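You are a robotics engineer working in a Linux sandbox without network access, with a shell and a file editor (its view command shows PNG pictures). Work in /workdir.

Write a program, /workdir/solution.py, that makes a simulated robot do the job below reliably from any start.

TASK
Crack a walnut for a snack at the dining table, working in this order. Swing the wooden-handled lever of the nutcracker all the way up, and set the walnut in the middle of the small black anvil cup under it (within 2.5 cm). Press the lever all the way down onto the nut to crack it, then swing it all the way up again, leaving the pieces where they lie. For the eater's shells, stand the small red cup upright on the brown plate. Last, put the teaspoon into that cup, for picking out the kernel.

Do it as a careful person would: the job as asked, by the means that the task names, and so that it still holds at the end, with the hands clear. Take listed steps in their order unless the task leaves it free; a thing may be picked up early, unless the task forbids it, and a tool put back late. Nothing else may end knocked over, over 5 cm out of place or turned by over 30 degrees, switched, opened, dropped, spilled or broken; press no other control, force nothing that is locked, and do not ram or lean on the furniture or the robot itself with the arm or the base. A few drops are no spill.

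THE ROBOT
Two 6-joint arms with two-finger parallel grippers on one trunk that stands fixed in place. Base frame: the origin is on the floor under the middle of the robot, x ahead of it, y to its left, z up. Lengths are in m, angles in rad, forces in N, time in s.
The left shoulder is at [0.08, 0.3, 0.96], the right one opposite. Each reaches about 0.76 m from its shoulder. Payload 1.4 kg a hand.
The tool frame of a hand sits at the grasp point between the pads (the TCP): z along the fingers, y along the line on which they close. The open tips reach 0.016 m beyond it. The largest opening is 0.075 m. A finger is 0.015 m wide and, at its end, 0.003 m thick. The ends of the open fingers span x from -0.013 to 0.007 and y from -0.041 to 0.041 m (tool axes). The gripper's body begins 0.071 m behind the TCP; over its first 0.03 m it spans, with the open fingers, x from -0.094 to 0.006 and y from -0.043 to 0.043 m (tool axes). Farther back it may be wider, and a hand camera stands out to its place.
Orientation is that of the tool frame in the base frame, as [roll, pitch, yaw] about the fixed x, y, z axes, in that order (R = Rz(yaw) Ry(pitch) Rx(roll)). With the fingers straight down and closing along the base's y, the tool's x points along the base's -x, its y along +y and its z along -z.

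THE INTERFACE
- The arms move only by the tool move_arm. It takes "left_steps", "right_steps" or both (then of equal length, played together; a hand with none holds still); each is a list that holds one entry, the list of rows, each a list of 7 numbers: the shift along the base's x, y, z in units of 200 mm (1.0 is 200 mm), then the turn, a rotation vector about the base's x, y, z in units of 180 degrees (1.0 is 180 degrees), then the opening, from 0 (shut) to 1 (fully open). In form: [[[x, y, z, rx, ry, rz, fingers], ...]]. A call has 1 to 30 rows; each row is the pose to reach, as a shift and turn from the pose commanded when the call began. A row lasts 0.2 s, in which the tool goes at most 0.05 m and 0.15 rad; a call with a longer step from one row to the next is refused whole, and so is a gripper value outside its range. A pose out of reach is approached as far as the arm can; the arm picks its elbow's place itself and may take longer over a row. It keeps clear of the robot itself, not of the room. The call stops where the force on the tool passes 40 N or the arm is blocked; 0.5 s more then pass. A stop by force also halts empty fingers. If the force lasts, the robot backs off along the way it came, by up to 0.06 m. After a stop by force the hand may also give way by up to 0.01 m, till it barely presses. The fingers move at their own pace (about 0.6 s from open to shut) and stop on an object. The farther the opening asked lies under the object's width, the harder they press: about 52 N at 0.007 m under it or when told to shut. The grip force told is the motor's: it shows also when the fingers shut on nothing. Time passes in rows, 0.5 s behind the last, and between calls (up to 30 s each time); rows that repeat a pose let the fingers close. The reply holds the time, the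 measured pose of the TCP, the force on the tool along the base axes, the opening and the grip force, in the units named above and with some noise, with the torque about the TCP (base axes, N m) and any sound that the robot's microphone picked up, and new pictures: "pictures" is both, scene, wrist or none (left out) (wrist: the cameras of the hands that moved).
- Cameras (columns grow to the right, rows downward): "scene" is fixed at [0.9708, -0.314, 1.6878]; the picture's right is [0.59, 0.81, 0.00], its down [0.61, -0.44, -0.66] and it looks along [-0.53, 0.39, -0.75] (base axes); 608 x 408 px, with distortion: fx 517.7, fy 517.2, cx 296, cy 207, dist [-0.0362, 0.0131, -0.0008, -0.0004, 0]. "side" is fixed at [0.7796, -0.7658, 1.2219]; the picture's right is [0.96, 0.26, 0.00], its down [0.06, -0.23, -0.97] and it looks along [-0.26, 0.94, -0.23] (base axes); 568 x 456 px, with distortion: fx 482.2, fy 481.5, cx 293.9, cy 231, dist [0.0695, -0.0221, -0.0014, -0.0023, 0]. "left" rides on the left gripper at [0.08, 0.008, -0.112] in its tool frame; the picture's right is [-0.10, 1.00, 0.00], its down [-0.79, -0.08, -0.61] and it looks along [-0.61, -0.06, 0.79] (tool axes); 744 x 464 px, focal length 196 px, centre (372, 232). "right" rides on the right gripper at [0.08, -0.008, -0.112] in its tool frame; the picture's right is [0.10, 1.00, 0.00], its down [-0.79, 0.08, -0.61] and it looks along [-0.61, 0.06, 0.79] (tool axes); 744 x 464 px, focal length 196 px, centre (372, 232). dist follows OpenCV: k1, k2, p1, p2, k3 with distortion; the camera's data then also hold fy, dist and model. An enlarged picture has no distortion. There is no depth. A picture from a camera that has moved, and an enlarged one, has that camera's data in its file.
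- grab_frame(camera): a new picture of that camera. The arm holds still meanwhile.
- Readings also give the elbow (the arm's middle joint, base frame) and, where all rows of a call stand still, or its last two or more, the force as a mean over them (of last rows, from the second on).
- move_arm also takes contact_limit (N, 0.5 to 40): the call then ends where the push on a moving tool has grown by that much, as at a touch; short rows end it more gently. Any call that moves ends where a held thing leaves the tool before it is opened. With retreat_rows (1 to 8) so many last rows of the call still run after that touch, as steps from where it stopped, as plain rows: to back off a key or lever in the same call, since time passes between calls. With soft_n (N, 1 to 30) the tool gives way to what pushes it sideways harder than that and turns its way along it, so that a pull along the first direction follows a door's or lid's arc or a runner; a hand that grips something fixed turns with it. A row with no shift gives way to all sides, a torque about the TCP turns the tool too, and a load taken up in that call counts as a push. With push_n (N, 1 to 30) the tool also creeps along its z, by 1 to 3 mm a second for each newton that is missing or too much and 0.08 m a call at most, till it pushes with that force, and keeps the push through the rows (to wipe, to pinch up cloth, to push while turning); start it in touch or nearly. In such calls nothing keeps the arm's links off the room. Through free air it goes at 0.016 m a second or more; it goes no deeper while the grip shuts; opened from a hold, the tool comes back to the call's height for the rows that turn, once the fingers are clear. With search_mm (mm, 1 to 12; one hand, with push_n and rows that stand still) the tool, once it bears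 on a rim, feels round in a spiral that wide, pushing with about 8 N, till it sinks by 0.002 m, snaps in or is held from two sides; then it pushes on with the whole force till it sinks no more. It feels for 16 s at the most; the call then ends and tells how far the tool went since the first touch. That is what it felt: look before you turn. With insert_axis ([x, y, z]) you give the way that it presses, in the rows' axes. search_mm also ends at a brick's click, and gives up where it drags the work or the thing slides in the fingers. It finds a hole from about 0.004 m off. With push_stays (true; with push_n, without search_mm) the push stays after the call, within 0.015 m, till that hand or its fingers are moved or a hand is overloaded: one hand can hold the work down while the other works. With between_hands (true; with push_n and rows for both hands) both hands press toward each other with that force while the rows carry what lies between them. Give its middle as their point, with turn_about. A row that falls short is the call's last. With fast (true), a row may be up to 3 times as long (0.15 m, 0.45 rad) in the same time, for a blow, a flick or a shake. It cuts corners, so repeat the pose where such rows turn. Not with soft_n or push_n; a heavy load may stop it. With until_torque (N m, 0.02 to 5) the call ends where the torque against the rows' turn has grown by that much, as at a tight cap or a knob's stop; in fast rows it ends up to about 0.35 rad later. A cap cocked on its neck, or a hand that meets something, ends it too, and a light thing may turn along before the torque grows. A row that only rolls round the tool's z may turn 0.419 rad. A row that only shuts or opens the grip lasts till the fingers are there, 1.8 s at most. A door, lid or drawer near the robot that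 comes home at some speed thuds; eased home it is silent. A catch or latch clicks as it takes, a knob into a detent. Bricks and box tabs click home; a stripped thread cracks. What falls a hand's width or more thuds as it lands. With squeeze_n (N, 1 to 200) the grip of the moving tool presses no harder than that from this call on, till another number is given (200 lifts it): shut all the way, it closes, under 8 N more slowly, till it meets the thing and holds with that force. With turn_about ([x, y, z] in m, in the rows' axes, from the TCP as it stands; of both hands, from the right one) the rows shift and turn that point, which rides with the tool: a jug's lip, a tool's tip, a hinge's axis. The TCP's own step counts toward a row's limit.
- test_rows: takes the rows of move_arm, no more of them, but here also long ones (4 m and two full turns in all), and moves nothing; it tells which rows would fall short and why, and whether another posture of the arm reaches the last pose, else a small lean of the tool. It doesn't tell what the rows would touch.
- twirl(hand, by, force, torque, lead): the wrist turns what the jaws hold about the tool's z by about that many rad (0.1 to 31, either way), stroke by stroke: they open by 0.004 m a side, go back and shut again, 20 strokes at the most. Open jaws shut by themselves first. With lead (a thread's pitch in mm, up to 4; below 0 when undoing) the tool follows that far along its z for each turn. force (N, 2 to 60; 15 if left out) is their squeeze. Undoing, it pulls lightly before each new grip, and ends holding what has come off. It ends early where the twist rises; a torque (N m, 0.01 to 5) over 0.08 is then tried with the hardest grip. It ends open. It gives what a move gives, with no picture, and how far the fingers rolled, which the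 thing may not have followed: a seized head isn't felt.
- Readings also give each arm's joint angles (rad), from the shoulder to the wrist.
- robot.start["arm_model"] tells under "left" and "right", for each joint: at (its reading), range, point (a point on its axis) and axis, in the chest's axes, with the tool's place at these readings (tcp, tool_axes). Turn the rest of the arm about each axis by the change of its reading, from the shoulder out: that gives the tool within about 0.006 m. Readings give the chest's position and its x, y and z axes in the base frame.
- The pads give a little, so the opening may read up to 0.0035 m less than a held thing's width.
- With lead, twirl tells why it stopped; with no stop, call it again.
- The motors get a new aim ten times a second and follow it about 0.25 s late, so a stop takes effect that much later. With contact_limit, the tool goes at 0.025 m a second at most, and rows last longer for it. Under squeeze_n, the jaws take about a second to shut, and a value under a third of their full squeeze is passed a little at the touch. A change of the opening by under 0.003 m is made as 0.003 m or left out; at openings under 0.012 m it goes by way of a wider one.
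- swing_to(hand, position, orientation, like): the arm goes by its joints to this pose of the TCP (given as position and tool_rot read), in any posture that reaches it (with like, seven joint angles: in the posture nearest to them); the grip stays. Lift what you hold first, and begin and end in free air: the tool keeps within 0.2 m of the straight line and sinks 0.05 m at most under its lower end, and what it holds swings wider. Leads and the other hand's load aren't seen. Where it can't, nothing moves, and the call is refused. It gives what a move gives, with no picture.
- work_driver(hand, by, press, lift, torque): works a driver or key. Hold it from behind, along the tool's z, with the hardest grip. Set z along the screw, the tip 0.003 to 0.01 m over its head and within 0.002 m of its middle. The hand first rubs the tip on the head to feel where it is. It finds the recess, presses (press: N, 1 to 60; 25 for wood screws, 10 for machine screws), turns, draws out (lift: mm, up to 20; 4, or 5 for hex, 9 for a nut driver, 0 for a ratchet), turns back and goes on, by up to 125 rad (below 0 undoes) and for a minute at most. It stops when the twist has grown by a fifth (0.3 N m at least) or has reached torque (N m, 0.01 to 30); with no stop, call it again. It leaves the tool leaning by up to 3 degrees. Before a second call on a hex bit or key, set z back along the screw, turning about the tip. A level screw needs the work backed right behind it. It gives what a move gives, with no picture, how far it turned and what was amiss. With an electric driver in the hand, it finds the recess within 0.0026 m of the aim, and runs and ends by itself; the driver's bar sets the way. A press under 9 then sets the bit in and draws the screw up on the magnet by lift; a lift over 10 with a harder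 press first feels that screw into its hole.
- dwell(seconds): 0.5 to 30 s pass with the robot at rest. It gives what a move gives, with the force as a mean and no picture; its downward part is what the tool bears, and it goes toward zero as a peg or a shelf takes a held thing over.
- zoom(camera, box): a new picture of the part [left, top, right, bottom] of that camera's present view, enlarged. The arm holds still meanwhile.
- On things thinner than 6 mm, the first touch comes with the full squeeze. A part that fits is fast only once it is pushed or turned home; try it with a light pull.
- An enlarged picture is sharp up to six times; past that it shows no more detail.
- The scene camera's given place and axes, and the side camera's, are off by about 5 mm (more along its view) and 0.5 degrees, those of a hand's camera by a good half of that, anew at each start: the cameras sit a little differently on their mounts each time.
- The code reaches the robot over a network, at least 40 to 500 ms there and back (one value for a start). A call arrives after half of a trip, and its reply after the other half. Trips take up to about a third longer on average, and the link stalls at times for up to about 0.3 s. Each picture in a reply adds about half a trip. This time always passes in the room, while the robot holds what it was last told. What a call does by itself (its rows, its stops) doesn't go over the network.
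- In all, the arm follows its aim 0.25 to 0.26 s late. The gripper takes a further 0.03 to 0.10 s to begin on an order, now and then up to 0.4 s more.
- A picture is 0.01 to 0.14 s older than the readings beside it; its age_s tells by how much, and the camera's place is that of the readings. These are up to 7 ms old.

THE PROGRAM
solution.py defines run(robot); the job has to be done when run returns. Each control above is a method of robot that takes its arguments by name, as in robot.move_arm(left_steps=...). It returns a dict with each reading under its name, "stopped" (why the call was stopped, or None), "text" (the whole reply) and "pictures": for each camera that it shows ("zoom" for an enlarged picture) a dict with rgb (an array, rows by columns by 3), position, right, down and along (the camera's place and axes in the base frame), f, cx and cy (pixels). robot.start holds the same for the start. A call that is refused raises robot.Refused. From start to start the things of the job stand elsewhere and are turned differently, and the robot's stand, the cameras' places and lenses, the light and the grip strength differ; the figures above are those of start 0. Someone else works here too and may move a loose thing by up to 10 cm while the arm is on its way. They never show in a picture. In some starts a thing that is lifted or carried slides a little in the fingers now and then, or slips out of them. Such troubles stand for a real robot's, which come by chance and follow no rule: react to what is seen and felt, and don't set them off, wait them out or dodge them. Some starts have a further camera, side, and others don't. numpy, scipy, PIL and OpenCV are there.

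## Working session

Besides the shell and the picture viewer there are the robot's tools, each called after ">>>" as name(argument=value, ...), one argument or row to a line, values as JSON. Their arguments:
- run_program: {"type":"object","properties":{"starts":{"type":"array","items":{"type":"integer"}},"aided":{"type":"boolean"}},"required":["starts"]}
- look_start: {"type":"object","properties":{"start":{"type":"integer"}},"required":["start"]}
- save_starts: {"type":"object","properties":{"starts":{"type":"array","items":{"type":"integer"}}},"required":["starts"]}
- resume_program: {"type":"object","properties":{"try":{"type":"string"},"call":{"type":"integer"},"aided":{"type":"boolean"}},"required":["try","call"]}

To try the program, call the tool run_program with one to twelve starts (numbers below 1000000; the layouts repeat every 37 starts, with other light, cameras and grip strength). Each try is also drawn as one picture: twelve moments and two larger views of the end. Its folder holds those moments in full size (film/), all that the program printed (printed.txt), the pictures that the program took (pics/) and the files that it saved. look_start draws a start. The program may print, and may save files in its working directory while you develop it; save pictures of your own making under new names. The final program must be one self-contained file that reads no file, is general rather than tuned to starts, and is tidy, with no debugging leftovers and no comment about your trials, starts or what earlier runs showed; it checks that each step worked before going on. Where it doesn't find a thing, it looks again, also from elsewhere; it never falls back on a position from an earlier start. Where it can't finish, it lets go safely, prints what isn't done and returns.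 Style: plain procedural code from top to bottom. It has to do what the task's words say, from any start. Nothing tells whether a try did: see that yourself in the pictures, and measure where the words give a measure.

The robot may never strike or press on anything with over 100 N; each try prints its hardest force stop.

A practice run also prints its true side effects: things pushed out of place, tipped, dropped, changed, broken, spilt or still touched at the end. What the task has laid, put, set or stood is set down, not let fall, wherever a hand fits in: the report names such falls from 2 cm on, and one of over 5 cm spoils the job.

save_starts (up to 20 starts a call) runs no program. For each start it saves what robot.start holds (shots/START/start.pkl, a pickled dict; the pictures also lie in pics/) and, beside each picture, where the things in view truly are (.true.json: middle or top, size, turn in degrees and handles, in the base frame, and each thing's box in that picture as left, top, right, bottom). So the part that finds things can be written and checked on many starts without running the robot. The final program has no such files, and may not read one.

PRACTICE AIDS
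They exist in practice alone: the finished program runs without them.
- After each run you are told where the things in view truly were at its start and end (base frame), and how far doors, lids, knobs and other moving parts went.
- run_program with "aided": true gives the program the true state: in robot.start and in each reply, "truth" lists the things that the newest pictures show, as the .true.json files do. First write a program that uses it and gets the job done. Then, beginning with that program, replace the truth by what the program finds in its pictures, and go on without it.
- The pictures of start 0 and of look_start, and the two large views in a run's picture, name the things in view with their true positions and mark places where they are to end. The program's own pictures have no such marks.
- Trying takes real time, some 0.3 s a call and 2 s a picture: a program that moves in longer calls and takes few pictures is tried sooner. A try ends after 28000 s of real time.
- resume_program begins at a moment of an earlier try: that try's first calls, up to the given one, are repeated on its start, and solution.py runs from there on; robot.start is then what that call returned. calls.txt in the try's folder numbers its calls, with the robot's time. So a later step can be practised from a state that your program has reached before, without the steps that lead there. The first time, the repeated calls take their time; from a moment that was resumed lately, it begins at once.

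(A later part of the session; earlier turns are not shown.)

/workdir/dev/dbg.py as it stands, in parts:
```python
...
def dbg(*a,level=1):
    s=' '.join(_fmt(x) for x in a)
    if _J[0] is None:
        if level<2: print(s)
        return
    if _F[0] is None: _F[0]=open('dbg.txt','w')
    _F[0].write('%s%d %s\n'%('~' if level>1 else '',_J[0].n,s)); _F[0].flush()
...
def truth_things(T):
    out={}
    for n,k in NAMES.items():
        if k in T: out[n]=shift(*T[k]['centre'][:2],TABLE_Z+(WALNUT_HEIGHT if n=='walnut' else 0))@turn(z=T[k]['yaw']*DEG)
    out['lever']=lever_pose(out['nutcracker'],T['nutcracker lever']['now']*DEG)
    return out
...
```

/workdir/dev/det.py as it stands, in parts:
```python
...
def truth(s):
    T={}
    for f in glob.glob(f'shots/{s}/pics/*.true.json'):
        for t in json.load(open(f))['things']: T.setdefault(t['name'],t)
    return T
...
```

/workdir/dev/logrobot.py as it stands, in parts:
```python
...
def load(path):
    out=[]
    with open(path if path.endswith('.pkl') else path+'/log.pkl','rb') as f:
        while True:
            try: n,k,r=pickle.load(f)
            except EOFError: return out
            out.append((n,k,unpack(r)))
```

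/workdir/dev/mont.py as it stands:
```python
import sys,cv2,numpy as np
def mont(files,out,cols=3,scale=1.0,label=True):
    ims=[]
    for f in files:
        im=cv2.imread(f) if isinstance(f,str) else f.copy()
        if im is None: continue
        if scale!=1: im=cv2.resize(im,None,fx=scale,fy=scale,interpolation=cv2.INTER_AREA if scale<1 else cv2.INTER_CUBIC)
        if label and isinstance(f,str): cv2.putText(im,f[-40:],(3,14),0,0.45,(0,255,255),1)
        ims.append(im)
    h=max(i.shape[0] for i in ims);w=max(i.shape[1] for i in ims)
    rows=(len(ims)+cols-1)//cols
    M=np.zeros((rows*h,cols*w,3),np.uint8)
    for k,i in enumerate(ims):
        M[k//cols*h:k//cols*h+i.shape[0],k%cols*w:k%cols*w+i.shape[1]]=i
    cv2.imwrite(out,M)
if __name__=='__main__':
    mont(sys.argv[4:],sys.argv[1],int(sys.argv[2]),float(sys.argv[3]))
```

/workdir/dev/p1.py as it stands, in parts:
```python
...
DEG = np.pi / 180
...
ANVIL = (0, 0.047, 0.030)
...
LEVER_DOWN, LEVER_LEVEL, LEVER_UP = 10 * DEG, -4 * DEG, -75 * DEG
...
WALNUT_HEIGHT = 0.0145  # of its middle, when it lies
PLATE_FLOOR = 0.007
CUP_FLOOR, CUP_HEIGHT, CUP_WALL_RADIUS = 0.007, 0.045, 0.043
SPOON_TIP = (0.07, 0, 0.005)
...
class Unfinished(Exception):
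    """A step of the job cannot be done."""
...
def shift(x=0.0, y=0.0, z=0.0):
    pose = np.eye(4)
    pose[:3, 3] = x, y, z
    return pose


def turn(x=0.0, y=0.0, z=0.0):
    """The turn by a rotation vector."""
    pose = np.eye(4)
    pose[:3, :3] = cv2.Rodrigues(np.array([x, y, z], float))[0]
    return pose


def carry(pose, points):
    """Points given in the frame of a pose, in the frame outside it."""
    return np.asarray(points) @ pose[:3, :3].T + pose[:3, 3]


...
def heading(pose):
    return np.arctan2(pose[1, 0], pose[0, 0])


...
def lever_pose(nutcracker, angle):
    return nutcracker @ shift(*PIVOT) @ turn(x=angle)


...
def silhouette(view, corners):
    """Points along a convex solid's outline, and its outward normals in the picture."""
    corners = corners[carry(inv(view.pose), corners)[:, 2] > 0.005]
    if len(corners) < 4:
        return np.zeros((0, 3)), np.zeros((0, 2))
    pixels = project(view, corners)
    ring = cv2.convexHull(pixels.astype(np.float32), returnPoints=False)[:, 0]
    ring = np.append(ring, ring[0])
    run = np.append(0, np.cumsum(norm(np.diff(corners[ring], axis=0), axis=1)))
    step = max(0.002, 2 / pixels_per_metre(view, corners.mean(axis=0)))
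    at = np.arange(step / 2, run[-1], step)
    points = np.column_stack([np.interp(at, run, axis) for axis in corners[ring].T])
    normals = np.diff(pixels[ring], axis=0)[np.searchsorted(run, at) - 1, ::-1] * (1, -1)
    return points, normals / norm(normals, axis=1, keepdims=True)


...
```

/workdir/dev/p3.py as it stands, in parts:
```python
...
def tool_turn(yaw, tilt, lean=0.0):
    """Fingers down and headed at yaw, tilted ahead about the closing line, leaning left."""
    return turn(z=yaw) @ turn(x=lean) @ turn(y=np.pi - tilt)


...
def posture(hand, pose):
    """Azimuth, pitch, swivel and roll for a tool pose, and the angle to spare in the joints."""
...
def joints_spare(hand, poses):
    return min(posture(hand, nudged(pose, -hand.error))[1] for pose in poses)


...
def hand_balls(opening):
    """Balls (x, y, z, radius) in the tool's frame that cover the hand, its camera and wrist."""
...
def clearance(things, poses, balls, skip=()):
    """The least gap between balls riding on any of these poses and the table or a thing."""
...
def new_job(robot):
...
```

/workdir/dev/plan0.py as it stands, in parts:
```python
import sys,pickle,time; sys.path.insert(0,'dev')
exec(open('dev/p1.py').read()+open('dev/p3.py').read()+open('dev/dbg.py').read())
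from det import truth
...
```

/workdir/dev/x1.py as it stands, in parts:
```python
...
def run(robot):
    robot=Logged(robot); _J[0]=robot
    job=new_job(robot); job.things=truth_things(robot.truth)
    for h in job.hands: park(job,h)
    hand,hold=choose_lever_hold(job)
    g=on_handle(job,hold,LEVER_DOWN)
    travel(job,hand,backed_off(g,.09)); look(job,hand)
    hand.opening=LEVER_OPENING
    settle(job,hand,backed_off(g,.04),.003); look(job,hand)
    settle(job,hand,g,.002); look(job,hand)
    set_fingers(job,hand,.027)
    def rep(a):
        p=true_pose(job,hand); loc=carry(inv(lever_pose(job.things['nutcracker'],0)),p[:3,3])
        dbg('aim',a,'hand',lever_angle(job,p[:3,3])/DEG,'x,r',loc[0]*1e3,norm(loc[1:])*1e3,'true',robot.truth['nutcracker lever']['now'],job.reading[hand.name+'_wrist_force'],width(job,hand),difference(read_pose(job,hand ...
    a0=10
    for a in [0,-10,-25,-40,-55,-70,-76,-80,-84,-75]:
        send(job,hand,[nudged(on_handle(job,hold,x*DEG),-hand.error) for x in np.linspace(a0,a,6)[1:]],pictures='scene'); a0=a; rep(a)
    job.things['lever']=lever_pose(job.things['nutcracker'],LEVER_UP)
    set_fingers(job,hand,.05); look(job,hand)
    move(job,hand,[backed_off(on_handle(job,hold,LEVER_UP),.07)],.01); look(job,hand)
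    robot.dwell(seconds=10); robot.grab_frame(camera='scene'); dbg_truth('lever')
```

```bash
cd /workdir; R=runs/005_start1; ls $R/pics/*png | tr '\n' ' '; python3 dev/mont.py dev/m.jpg 3 .85 $R/fit/005.jpg $R/fit/008.jpg $R/fit/011.jpg $(ls $R/pics/*scene.png | sed -n '2p;3p;7p')
```

```text
runs/005_start1/pics/000_left.png runs/005_start1/pics/000_right.png runs/005_start1/pics/000_scene.png runs/005_start1/pics/000_side.png runs/005_start1/pics/006_zoom.png runs/005_start1/pics/007_right.png runs/005_start1/pics/010_right.png runs/005_start1/pics/014_right.png runs/005_start1/pics/016_scene.png runs/005_start1/pics/017_scene.png runs/005_start1/pics/018_scene.png runs/005_start1/pics/019_scene.png runs/005_start1/pics/020_scene.png runs/005_start1/pics/021_scene.png runs/005_start1/pics/022_scene.png runs/005_start1/pics/023_scene.png runs/005_start1/pics/024_scene.png runs/005_start1/pics/025_scene.png runs/005_start1/pics/027_right.png runs/005_start1/pics/029_right.png runs/005_start1/pics/032_scene.png 
```

View /workdir/dev/m.jpg

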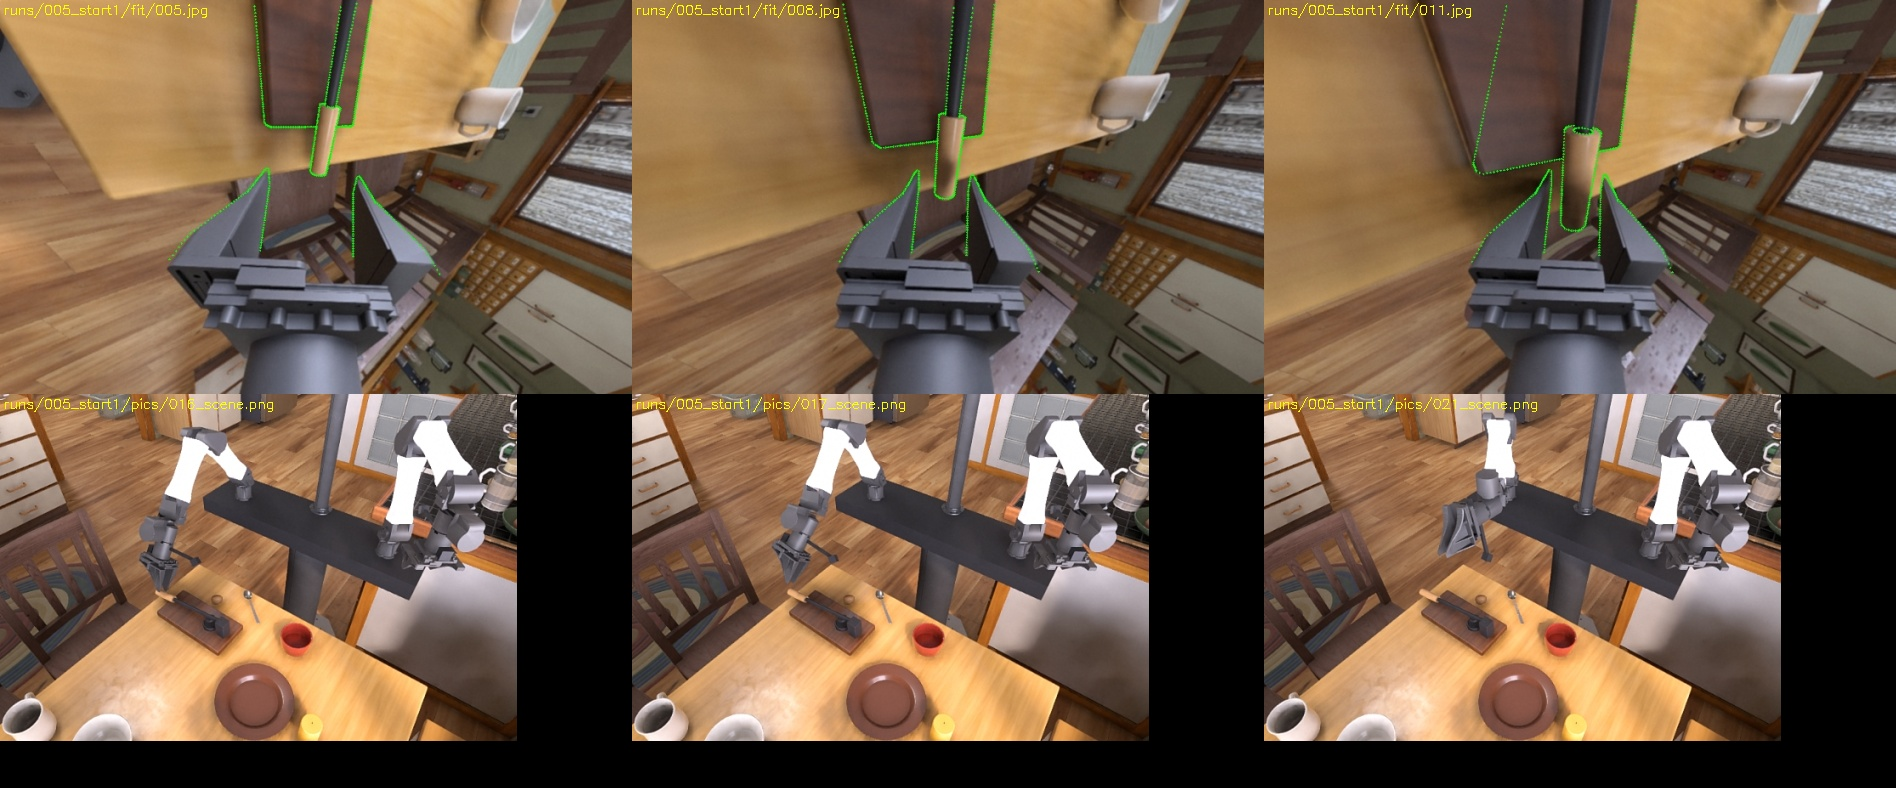

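```bash
cd /workdir; python3 - <<'E'
s=open('dev/p1.py').read()
s=s.replace('''    corners = corners[carry(inv(view.pose), corners)[:, 2] > 0.005]
    if len(corners) < 4:
        return np.zeros((0, 3)), np.zeros((0, 2))
''','''    depth = carry(inv(view.pose), corners)[:, 2:] - 0.01
    ahead = depth[:, 0] > 0
    if not ahead.any():
        return np.zeros((0, 3)), np.zeros((0, 2))
    share = depth[ahead, None] / (depth[ahead, None] - depth[~ahead])
    cut = corners[ahead, None] * (1 - share) + corners[~ahead] * share
    corners = np.vstack([corners[ahead], cut.reshape(-1, 3)])
''')
open('dev/p1.py','w').write(s)
E
sed -i 's/set_fingers(job,hand,.027)/set_fingers(job,hand,.019); dbg(job.reading[hand.name+"_finger_force"])/' dev/x1.py; cat dev/p1.py dev/p3.py dev/dbg.py dev/x1.py > solution.py
```

```text
(no output)
```

>>> run_program(
  starts=[1],
  aided=true,
)

```text
start 1: the program ran to its end; ended at 59 s after 32 calls; force stops 0; side effects: none; picture: runs/006_start1/film.png
truly, at the start (base frame, m): nutcracker lever middle [0.6, -0.14, 0.803], turned to 10.0 degrees (shut -75.0, open 10.0); walnut middle [0.504, -0.076, 0.775], turned 144.0 degrees; nutcracker anvil top [0.6, -0.018, 0.79], turned 90.0 degrees; custard cup middle [0.496, 0.214, 0.783], turned 119.0 degrees; nut dish middle [0.707, 0.219, 0.772], turned -83.0 degrees; teaspoon middle [0.454, 0.028, 0.762], turned -127.0 degrees; beeswax candle middle [0.7, 0.37, 0.797], turned 90.0 degrees; lever nutcracker middle [0.6, -0.065, 0.799], turned 0.0 degrees; beeswax candle middle [0.77, 0.43, 0.797], turned 90.0 degrees
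truly, at the end (base frame, m): nutcracker lever middle [0.601, -0.016, 1.001], turned to -75.0 degrees (shut -75.0, open 10.0); walnut middle [0.504, -0.076, 0.775], turned 144.0 degrees; nutcracker anvil top [0.601, -0.018, 0.79], turned 91.0 degrees; custard cup middle [0.496, 0.214, 0.783], turned 119.0 degrees; nut dish middle [0.707, 0.219, 0.772], turned -83.0 degrees; teaspoon middle [0.454, 0.028, 0.762], turned -127.0 degrees; lever nutcracker middle [0.602, -0.065, 0.799], turned 1.0 degrees; wooden spoon middle [-0.135, 0.7, 0.918], turned 90.0 degrees
truly, parts that move: nutcracker lever turns from -75 (shut) to 10 (open) degrees: 10 at the start, -75 to 10 on the way, -75 at the end
```

```bash
cd /workdir; cat $(ls -d runs/* | tail -1)/dbg.txt | tail -16
```

```text
~13   settle [-2.8 -0.2 -2.2] [-0.1 0.7 -0.1]
15 look right [-1.1 -0.5 -6.2] [-1.6 2.8 3.4] nut:(0.924,131) lev:(0.849,159)
16 10.6
17 aim 0 hand 1.67 x,r 3.47 249 true 0.9 (4.4,-1.1,-3.6) 0.0208 [-3.5 3.6 7.3 -0.2 0.5 0.7]
18 aim -10 hand -8.24 x,r 3.07 250 true -8.5 (7.6,0.6,-2) 0.0208 [-2.4 5.6 6.1 -0.4 -0.1 1.5]
19 aim -25 hand -22.3 x,r 3.37 251 true -21.8 (3.8,0.6,-0.8) 0.0211 [-0.2 9.2 7.0 -1.8 -0.6 2.9]
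20 aim -40 hand -38.7 x,r 7.87 253 true -37.9 (1.3,-2.1,-2.3) 0.0208 [-2.0 8.6 -1.5 -2.7 0.9 2.8]
21 aim -55 hand -54.9 x,r 7.67 254 true -54.2 (-4.9,-2.8,-2.5) 0.0205 [0.9 4.9 -7.2 -3.0 1.5 1.7]
22 aim -70 hand -70.8 x,r 8.67 255 true -70.8 (-9.2,-6.3,-0.3) 0.0205 [2.5 0.0 -10.4 -2.5 1.2 0.4]
23 aim -76 hand -75.5 x,r 10.5 255 true -75 (-7.2,-5.6,-1.6) 0.0205 [1.5 4.3 -8.7 -3.5 1.1 0.7]
24 aim -80 hand -76.8 x,r 14 255 true -75 (-2.5,-3.6,-1) 0.0218 [-2.0 15.5 -6.7 -4.7 0.9 2.9]
25 aim -84 hand -81 x,r 13.5 256 true -75 (-5.8,-6.5,-1.3) 0.0218 [-1.5 14.2 -8.8 -5.2 1.2 2.9]
26 aim -75 hand -75 x,r 12.8 255 true -75 (0.3,3.5,1.6) 0.0202 [-0.8 2.6 -9.6 -3.0 1.6 2.3]
28 look right [5.4 0.9 -14.5] [-5.9 1.6 3.0] lev:(0.926,171)
30 look right [8.7 -0.7 -14.5] [-6.0 0.3 -0.1] lev:(0.903,171)
32    TRUE lever -75
```

```bash
cd /workdir; cat > dev/p4.py <<'E'


# ------------------------------------------------- choosing grips and places

def raised(pose, height):
    return shift(z=height) @ pose


YAWS = np.arange(0, 360, 15) * DEG
Handling = namedtuple("Handling", "opening squeeze thinnest thickest base hover")
HANDLING = {
    "walnut": Handling(0.056, 18, 0.022, 0.042, "nutcracker", 0.022),
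    "cup": Handling(0.034, 30, 0.0015, 0.016, "plate", 0.028),
    "spoon": Handling(0.028, 30, 0.001, 0.012, "cup", 0.055),
}


def grips_on(name):
    """(cost, tool pose in the thing's frame) for the ways to take a thing."""
    if name == "walnut":
        return [(0.4 * np.sin(yaw) ** 2 + abs(tilt - 25) / 300,
                 tool_turn(yaw, tilt * DEG) @ shift(0.003, 0, -0.006))
                for yaw in YAWS for tilt in (-5, 10, 25, 40)]
    if name == "cup":
        return [(abs(tilt - 25) / 150,
                 turn(z=yaw) @ shift(0, side * CUP_WALL_RADIUS, CUP_HEIGHT - 0.013)
                 @ tool_turn(0, tilt * DEG) @ shift(0.005, 0, -0.002))
                for yaw in YAWS for side in (-1, 1) for tilt in range(20, 60, 6)]
    return [(abs(tilt - 10) / 150,
             shift(0.004, 0, 0.007 * abs(np.sin(tilt * DEG)))
             @ tool_turn(yaw, tilt * DEG) @ shift(0.002, 0, -0.016))
            for yaw in (0, np.pi) for tilt in range(-20, 40, 10)]


def places_for(name):
    """(cost, the thing's pose in the frame of what it goes on) for the ways to leave it."""
    if name == "walnut":
        return [(abs(pitch) / 200 + abs(roll) / 600,
                 shift(*ANVIL) @ shift(z=WALNUT_HEIGHT + 0.001)
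                 @ turn(z=yaw) @ turn(y=pitch * DEG) @ turn(x=roll * DEG))
                for yaw in YAWS for pitch in range(-45, 60, 15) for roll in range(-45, 60, 15)]
    if name == "cup":
        return [(10 * back, shift(-back, 0, PLATE_FLOOR) @ turn(z=yaw))
                for yaw in YAWS for back in (0, 0.008)]
    return [((slope - 30) / 50 + abs(roll) / 150,
             turn(z=yaw) @ shift(0.028, 0, CUP_FLOOR + 0.002)
             @ turn(y=slope * DEG) @ turn(x=roll * DEG) @ inv(shift(*SPOON_TIP)))
            for yaw in YAWS for slope in (33, 39, 45) for roll in range(-45, 60, 15)]


def risk(job, hand, name, pose, opening, rise):
    """The cost of a tool pose, and of the way up from it, for being near a limit or a thing."""
    poses = [pose, raised(pose, rise / 2), raised(pose, rise)]
    spare = joints_spare(hand, poses[:1])
    if spare < 0 or joints_spare(hand, poses[2:]) < 0:
        return np.inf
    balls = hand_balls(opening)
    fingers = balls[:, 2] > -0.03
    gap = min(clearance(job.things, poses, balls[fingers], skip=[name, "table"]) + 0.004,
              clearance(job.things, poses, balls[~fingers], skip=[name]) / 2)
    return np.inf if gap < 0.002 else 1.5 * max(0, 0.25 - spare) + 60 * max(0, 0.012 - gap)


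def choose_place(job, hand, name, grip, places, bound=np.inf):
    """The cheapest of the places, under a bound, for a thing that sits in the tool at grip."""
    handling = HANDLING[name]
    base, tool_in_thing, chosen = job.things[handling.base], inv(grip), None
    for cost, place in places:
        pose = base @ place @ tool_in_thing
        if cost >= bound or pose[2, 2] > -0.3 or (name == "walnut" and abs(pose[2, 1]) > 0.12):
            continue
        cost += risk(job, hand, name, pose, handling.thickest + 0.006, handling.hover)
        if cost < bound:
            bound, chosen = cost, place
    return bound, chosen


def choose_grip(job, name):
    """The hand and tool pose on a thing that serve best both to take it and to leave it."""
    places = sorted(places_for(name), key=lambda place: place[0])
    options = [(cost + risk(job, hand, name, job.things[name] @ tool, HANDLING[name].opening, 0.07), hand, tool)
               for hand in job.hands for cost, tool in grips_on(name)]
    least, chosen = np.inf, None
    for cost, hand, tool in sorted(options, key=lambda option: option[0])[:40]:
        if cost < least:
            more, place = choose_place(job, hand, name, inv(tool), places, least - cost)
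            if place is not None:
                least, chosen = cost + more, (hand, tool)
                info = (cost, more, posture(hand, job.things[name] @ tool)[0] / DEG, posture(hand, job.things[HANDLING[name].base] @ place @ tool)[0] / DEG, Rotation.from_matrix(place[:3, :3]).as_euler('xyz') / DEG)  #D
    if chosen is None:
        raise Unfinished("no hand can take the %s to its place" % name)
    dbg('grip', name, chosen[0].name, info)  #D
    return chosen
E
cat > dev/plan1.py <<'E'
import sys,pickle,time; sys.path.insert(0,'dev')
exec(''.join(open(f'dev/{f}.py').read() for f in['p1','p3','p4','dbg']))
from det import truth
for s in range(0,37,int(sys.argv[2])):
    job=new_job(SimpleNamespace(start=pickle.load(open(f'shots/{s}/start.pkl','rb')))); job.things=T=truth_things(truth(s)); t=time.time()
    T['lever']=lever_pose(T['nutcracker'],LEVER_UP); T['plate']=shift(*T['plate'][:3,3])
    n=sys.argv[1]
    if n!='walnut': del T['walnut']
    if n=='spoon': T['cup']=T['plate']@shift(z=PLATE_FLOOR)
    print(s,end=' ')
    try: choose_grip(job,n)
    except Unfinished as e: print(e, T[n][:2,3], heading(T[n])/DEG)
print(time.time()-t)
E
export OMP_NUM_THREADS=1 OPENBLAS_NUM_THREADS=1; python3 dev/plan1.py walnut 3; python3 dev/plan1.py cup 4;  python3 dev/plan1.py spoon 1
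```

```text
0 grip walnut right (0.05,0.457,[13.3 33.6 23.2 30.7],[28.6 53.9 13.4 9.6],[0.0 -15.0 45.0])
3 grip walnut right (0.05,0.457,[16.5 39.9 -2.3 -2.7],[23.5 53.0 17.4 12.7],[0.0 -15.0 45.0])
6 grip walnut right (0.05,0.457,[55.0 35.4 19.9 25.6],[40.6 54.9 3.6 2.5],[0.0 15.0 -135.0])
9 grip walnut right (0.05,0.457,[29.2 -5.1 -39.7 -98.0],[23.5 53.0 17.4 12.7],[0.0 15.0 -135.0])
12 grip walnut right (0.05,0.457,[20.7 38.5 11.7 14.2],[23.5 53.0 17.4 12.7],[0.0 -15.0 45.0])
15 grip walnut right (0.05,0.457,[34.6 39.2 -8.7 -10.5],[23.5 53.0 17.4 12.7],[0.0 15.0 -135.0])
18 grip walnut right (0.05,0.457,[44.0 31.5 -26.0 -35.5],[33.2 54.4 9.6 6.8],[0.0 15.0 -135.0])
21 grip walnut right (0.05,0.457,[15.4 -4.7 39.8 97.3],[23.5 53.0 17.4 12.7],[0.0 15.0 -135.0])
24 grip walnut right (0.05,0.457,[7.8 29.7 28.1 39.6],[23.5 53.0 17.4 12.7],[0.0 -15.0 45.0])
27 grip walnut right (0.05,0.457,[26.6 38.9 -10.0 -12.1],[23.5 53.0 17.4 12.7],[0.0 -15.0 45.0])
30 grip walnut right (0.05,0.457,[30.1 37.2 -15.8 -19.7],[23.5 53.0 17.4 12.7],[0.0 -15.0 45.0])
33 grip walnut right (0.05,0.457,[28.4 37.4 -15.4 -19.2],[23.5 53.0 17.4 12.7],[0.0 15.0 -135.0])
36 grip walnut right (0,0.532,[21.8 -1.5 25.0 93.5],[23.5 53.0 17.4 12.7],[0.0 -30.0 45.0])
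0.6886582374572754
0 no hand can take the cup to its place [0.47  0.329] 138.0
4 grip cup left (0.00667,0.623,[-17.5 25.3 6.3 13.1],[-12.7 22.4 -13.6 -29.6],[0.0 0.0 -150.0])
8 grip cup left (0.00667,0.85,[-4.6 26.0 -1.1 -2.2],[-2.8 22.3 13.7 30.0],[0.0 0.0 30.0])
12 no hand can take the cup to its place [0.473 0.238] -167.0
16 no hand can take the cup to its place [0.478 0.297] -178.0
20 no hand can take the cup to its place [0.454 0.298] -40.0
24 grip cup left (0.00667,0.63,[-13.4 16.9 20.0 48.4],[-11.8 22.2 -13.9 -30.4],[0.0 0.0 -45.0])
28 no hand can take the cup to its place [0.51  0.308] -125.00000000000001
32 no hand can take the cup to its place [0.474 0.257] 40.0
36 no hand can take the cup to its place [0.458 0.261] -85.0
0.20527243614196777
0 grip spoon left (0.0495,0.696,[-22.0 -2.1 9.8 102.2],[3.8 43.3 -38.0 -33.2],[0.0 45.0 135.0])
1 grip spoon left (0,0.696,[-33.9 0.5 10.0 86.9],[-3.0 51.8 -21.8 -16.3],[0.0 45.0 150.0])
2 grip spoon left (0,0.66,[-25.6 10.0 -0.9 -5.3],[-8.3 40.9 -14.6 -16.2],[0.0 33.0 150.0])
3 grip spoon left (0,0.66,[-34.5 0.4 10.0 87.5],[-4.7 40.1 -17.0 -19.1],[0.0 33.0 150.0])
4 grip spoon left (0,0.846,[-38.7 9.8 -2.1 -12.1],[-0.1 17.8 -33.3 102.8],[-15.0 45.0 90.0])
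5 grip spoon left (0.222,0.66,[-32.2 17.6 -24.7 -52.9],[-0.8 54.6 -38.4 -23.8],[0.0 33.0 135.0])
6 grip spoon left (0.2,0.439,[1.4 -0.2 -20.0 89.5],[4.4 24.9 -1.9 -4.0],[0.0 45.0 180.0])
7 grip spoon left (0,0.827,[10.1 7.5 6.7 41.4],[32.2 16.4 -34.0 100.1],[-15.0 45.0 120.0])
8 grip spoon left (0,0.66,[-30.1 3.6 -9.3 -68.6],[-1.3 39.3 -19.1 -21.9],[0.0 33.0 150.0])
9 grip spoon left (0,0.66,[-35.2 3.8 -9.3 -67.5],[-3.1 34.8 -27.1 -33.3],[0.0 33.0 135.0])
10 grip spoon left (0,0.66,[-26.2 7.3 -6.9 -43.4],[-4.4 35.3 -26.3 -32.1],[0.0 33.0 135.0])
11 grip spoon left (0,0.86,[-19.9 8.3 -5.6 -33.7],[1.1 25.4 -26.3 91.3],[-30.0 33.0 75.0])
12 grip spoon left (0,0.696,[-31.6 9.8 -2.1 -12.2],[-2.6 46.5 -33.5 -27.7],[0.0 45.0 135.0])
13 grip spoon left (0,0.66,[-29.2 1.3 -9.9 -82.7],[-8.0 40.9 -14.8 -16.4],[0.0 33.0 150.0])
14 grip spoon left (0,0.66,[-37.8 5.0 -8.7 -59.8],[0.9 38.7 -20.5 -23.6],[0.0 33.0 150.0])
15 grip spoon left (0.0667,0.96,[-25.7 16.7 11.2 33.1],[-0.5 36.1 -23.1 89.2],[-45.0 33.0 60.0])
16 grip spoon left (0,0.696,[-36.0 0.5 -10.0 -87.0],[-2.0 46.2 -34.0 -28.2],[0.0 45.0 135.0])
17 grip spoon left (0,0.696,[-34.1 1.8 -9.8 -79.7],[-6.4 52.6 -19.1 -14.0],[0.0 45.0 150.0])
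18 grip spoon left (0,0.66,[-30.1 4.9 -8.7 -60.6],[2.1 43.0 -1.4 -1.5],[0.0 33.0 180.0])
19 grip spoon left (0,0.66,[-30.9 4.7 -8.8 -61.7],[-8.3 40.9 -14.6 -16.2],[0.0 33.0 150.0])
20 grip spoon left (0.0667,0.96,[-33.5 11.1 -16.8 -55.8],[-2.7 36.8 -21.8 91.1],[-45.0 33.0 60.0])
21 grip spoon left (0,0.66,[-30.3 8.9 -4.6 -27.4],[-3.8 35.1 -26.7 -32.6],[0.0 33.0 135.0])
22 grip spoon left (0,0.66,[-32.4 10.0 0.9 5.4],[-6.1 28.8 -33.4 -45.1],[0.0 33.0 120.0])
23 grip spoon left (0,0.66,[-31.4 -0.4 10.0 92.5],[-5.7 40.4 -16.3 -18.3],[0.0 33.0 150.0])
24 grip spoon left (0,0.66,[-28.6 7.8 -6.3 -39.0],[-6.4 36.1 -25.2 -30.3],[0.0 33.0 135.0])
25 grip spoon left (0.133,0.563,[-37.7 0.8 10.0 -94.4],[-2.5 31.9 -15.3 -23.1],[0.0 45.0 150.0])
26 grip spoon left (0,0.985,[-29.1 7.1 -7.0 -44.5],[1.8 30.8 -19.5 105.1],[-30.0 33.0 90.0])
27 grip spoon left (0.0667,0.66,[-42.0 19.1 6.1 17.0],[-3.1 36.0 -42.0 -42.7],[0.0 33.0 120.0])
28 grip spoon left (0,0.696,[-28.9 -1.0 9.9 96.0],[2.5 50.3 -26.1 -20.1],[0.0 45.0 150.0])
29 grip spoon left (0.0667,0.96,[-30.2 9.1 -17.9 -62.3],[-3.3 37.0 -21.5 91.6],[-45.0 33.0 60.0])
30 grip spoon left (0,0.66,[-20.5 2.2 -9.8 -77.3],[-8.3 40.9 -14.6 -16.2],[0.0 33.0 150.0])
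31 grip spoon left (0.133,0.76,[-26.7 16.0 -25.7 -56.6],[-2.4 23.5 -15.5 99.4],[-30.0 45.0 75.0])
32 grip spoon left (0,1.02,[-35.3 7.1 -7.0 -44.3],[-15.4 31.2 18.8 -106.4],[30.0 33.0 -105.0])
33 grip spoon left (0,0.696,[-33.2 0.8 10.0 85.1],[-8.1 54.8 -5.7 -4.0],[0.0 45.0 165.0])
34 grip spoon left (0,0.86,[-34.7 6.2 7.8 51.2],[2.0 25.0 -26.7 90.4],[-30.0 33.0 75.0])
35 grip spoon left (0,0.696,[-33.1 6.3 -7.7 -50.5],[0.8 50.8 -24.8 -18.9],[0.0 45.0 150.0])
36 grip spoon left (0,0.696,[-21.6 9.1 4.2 24.3],[-3.3 46.8 -33.0 -27.1],[0.0 45.0 135.0])
0.27554965019226074
```

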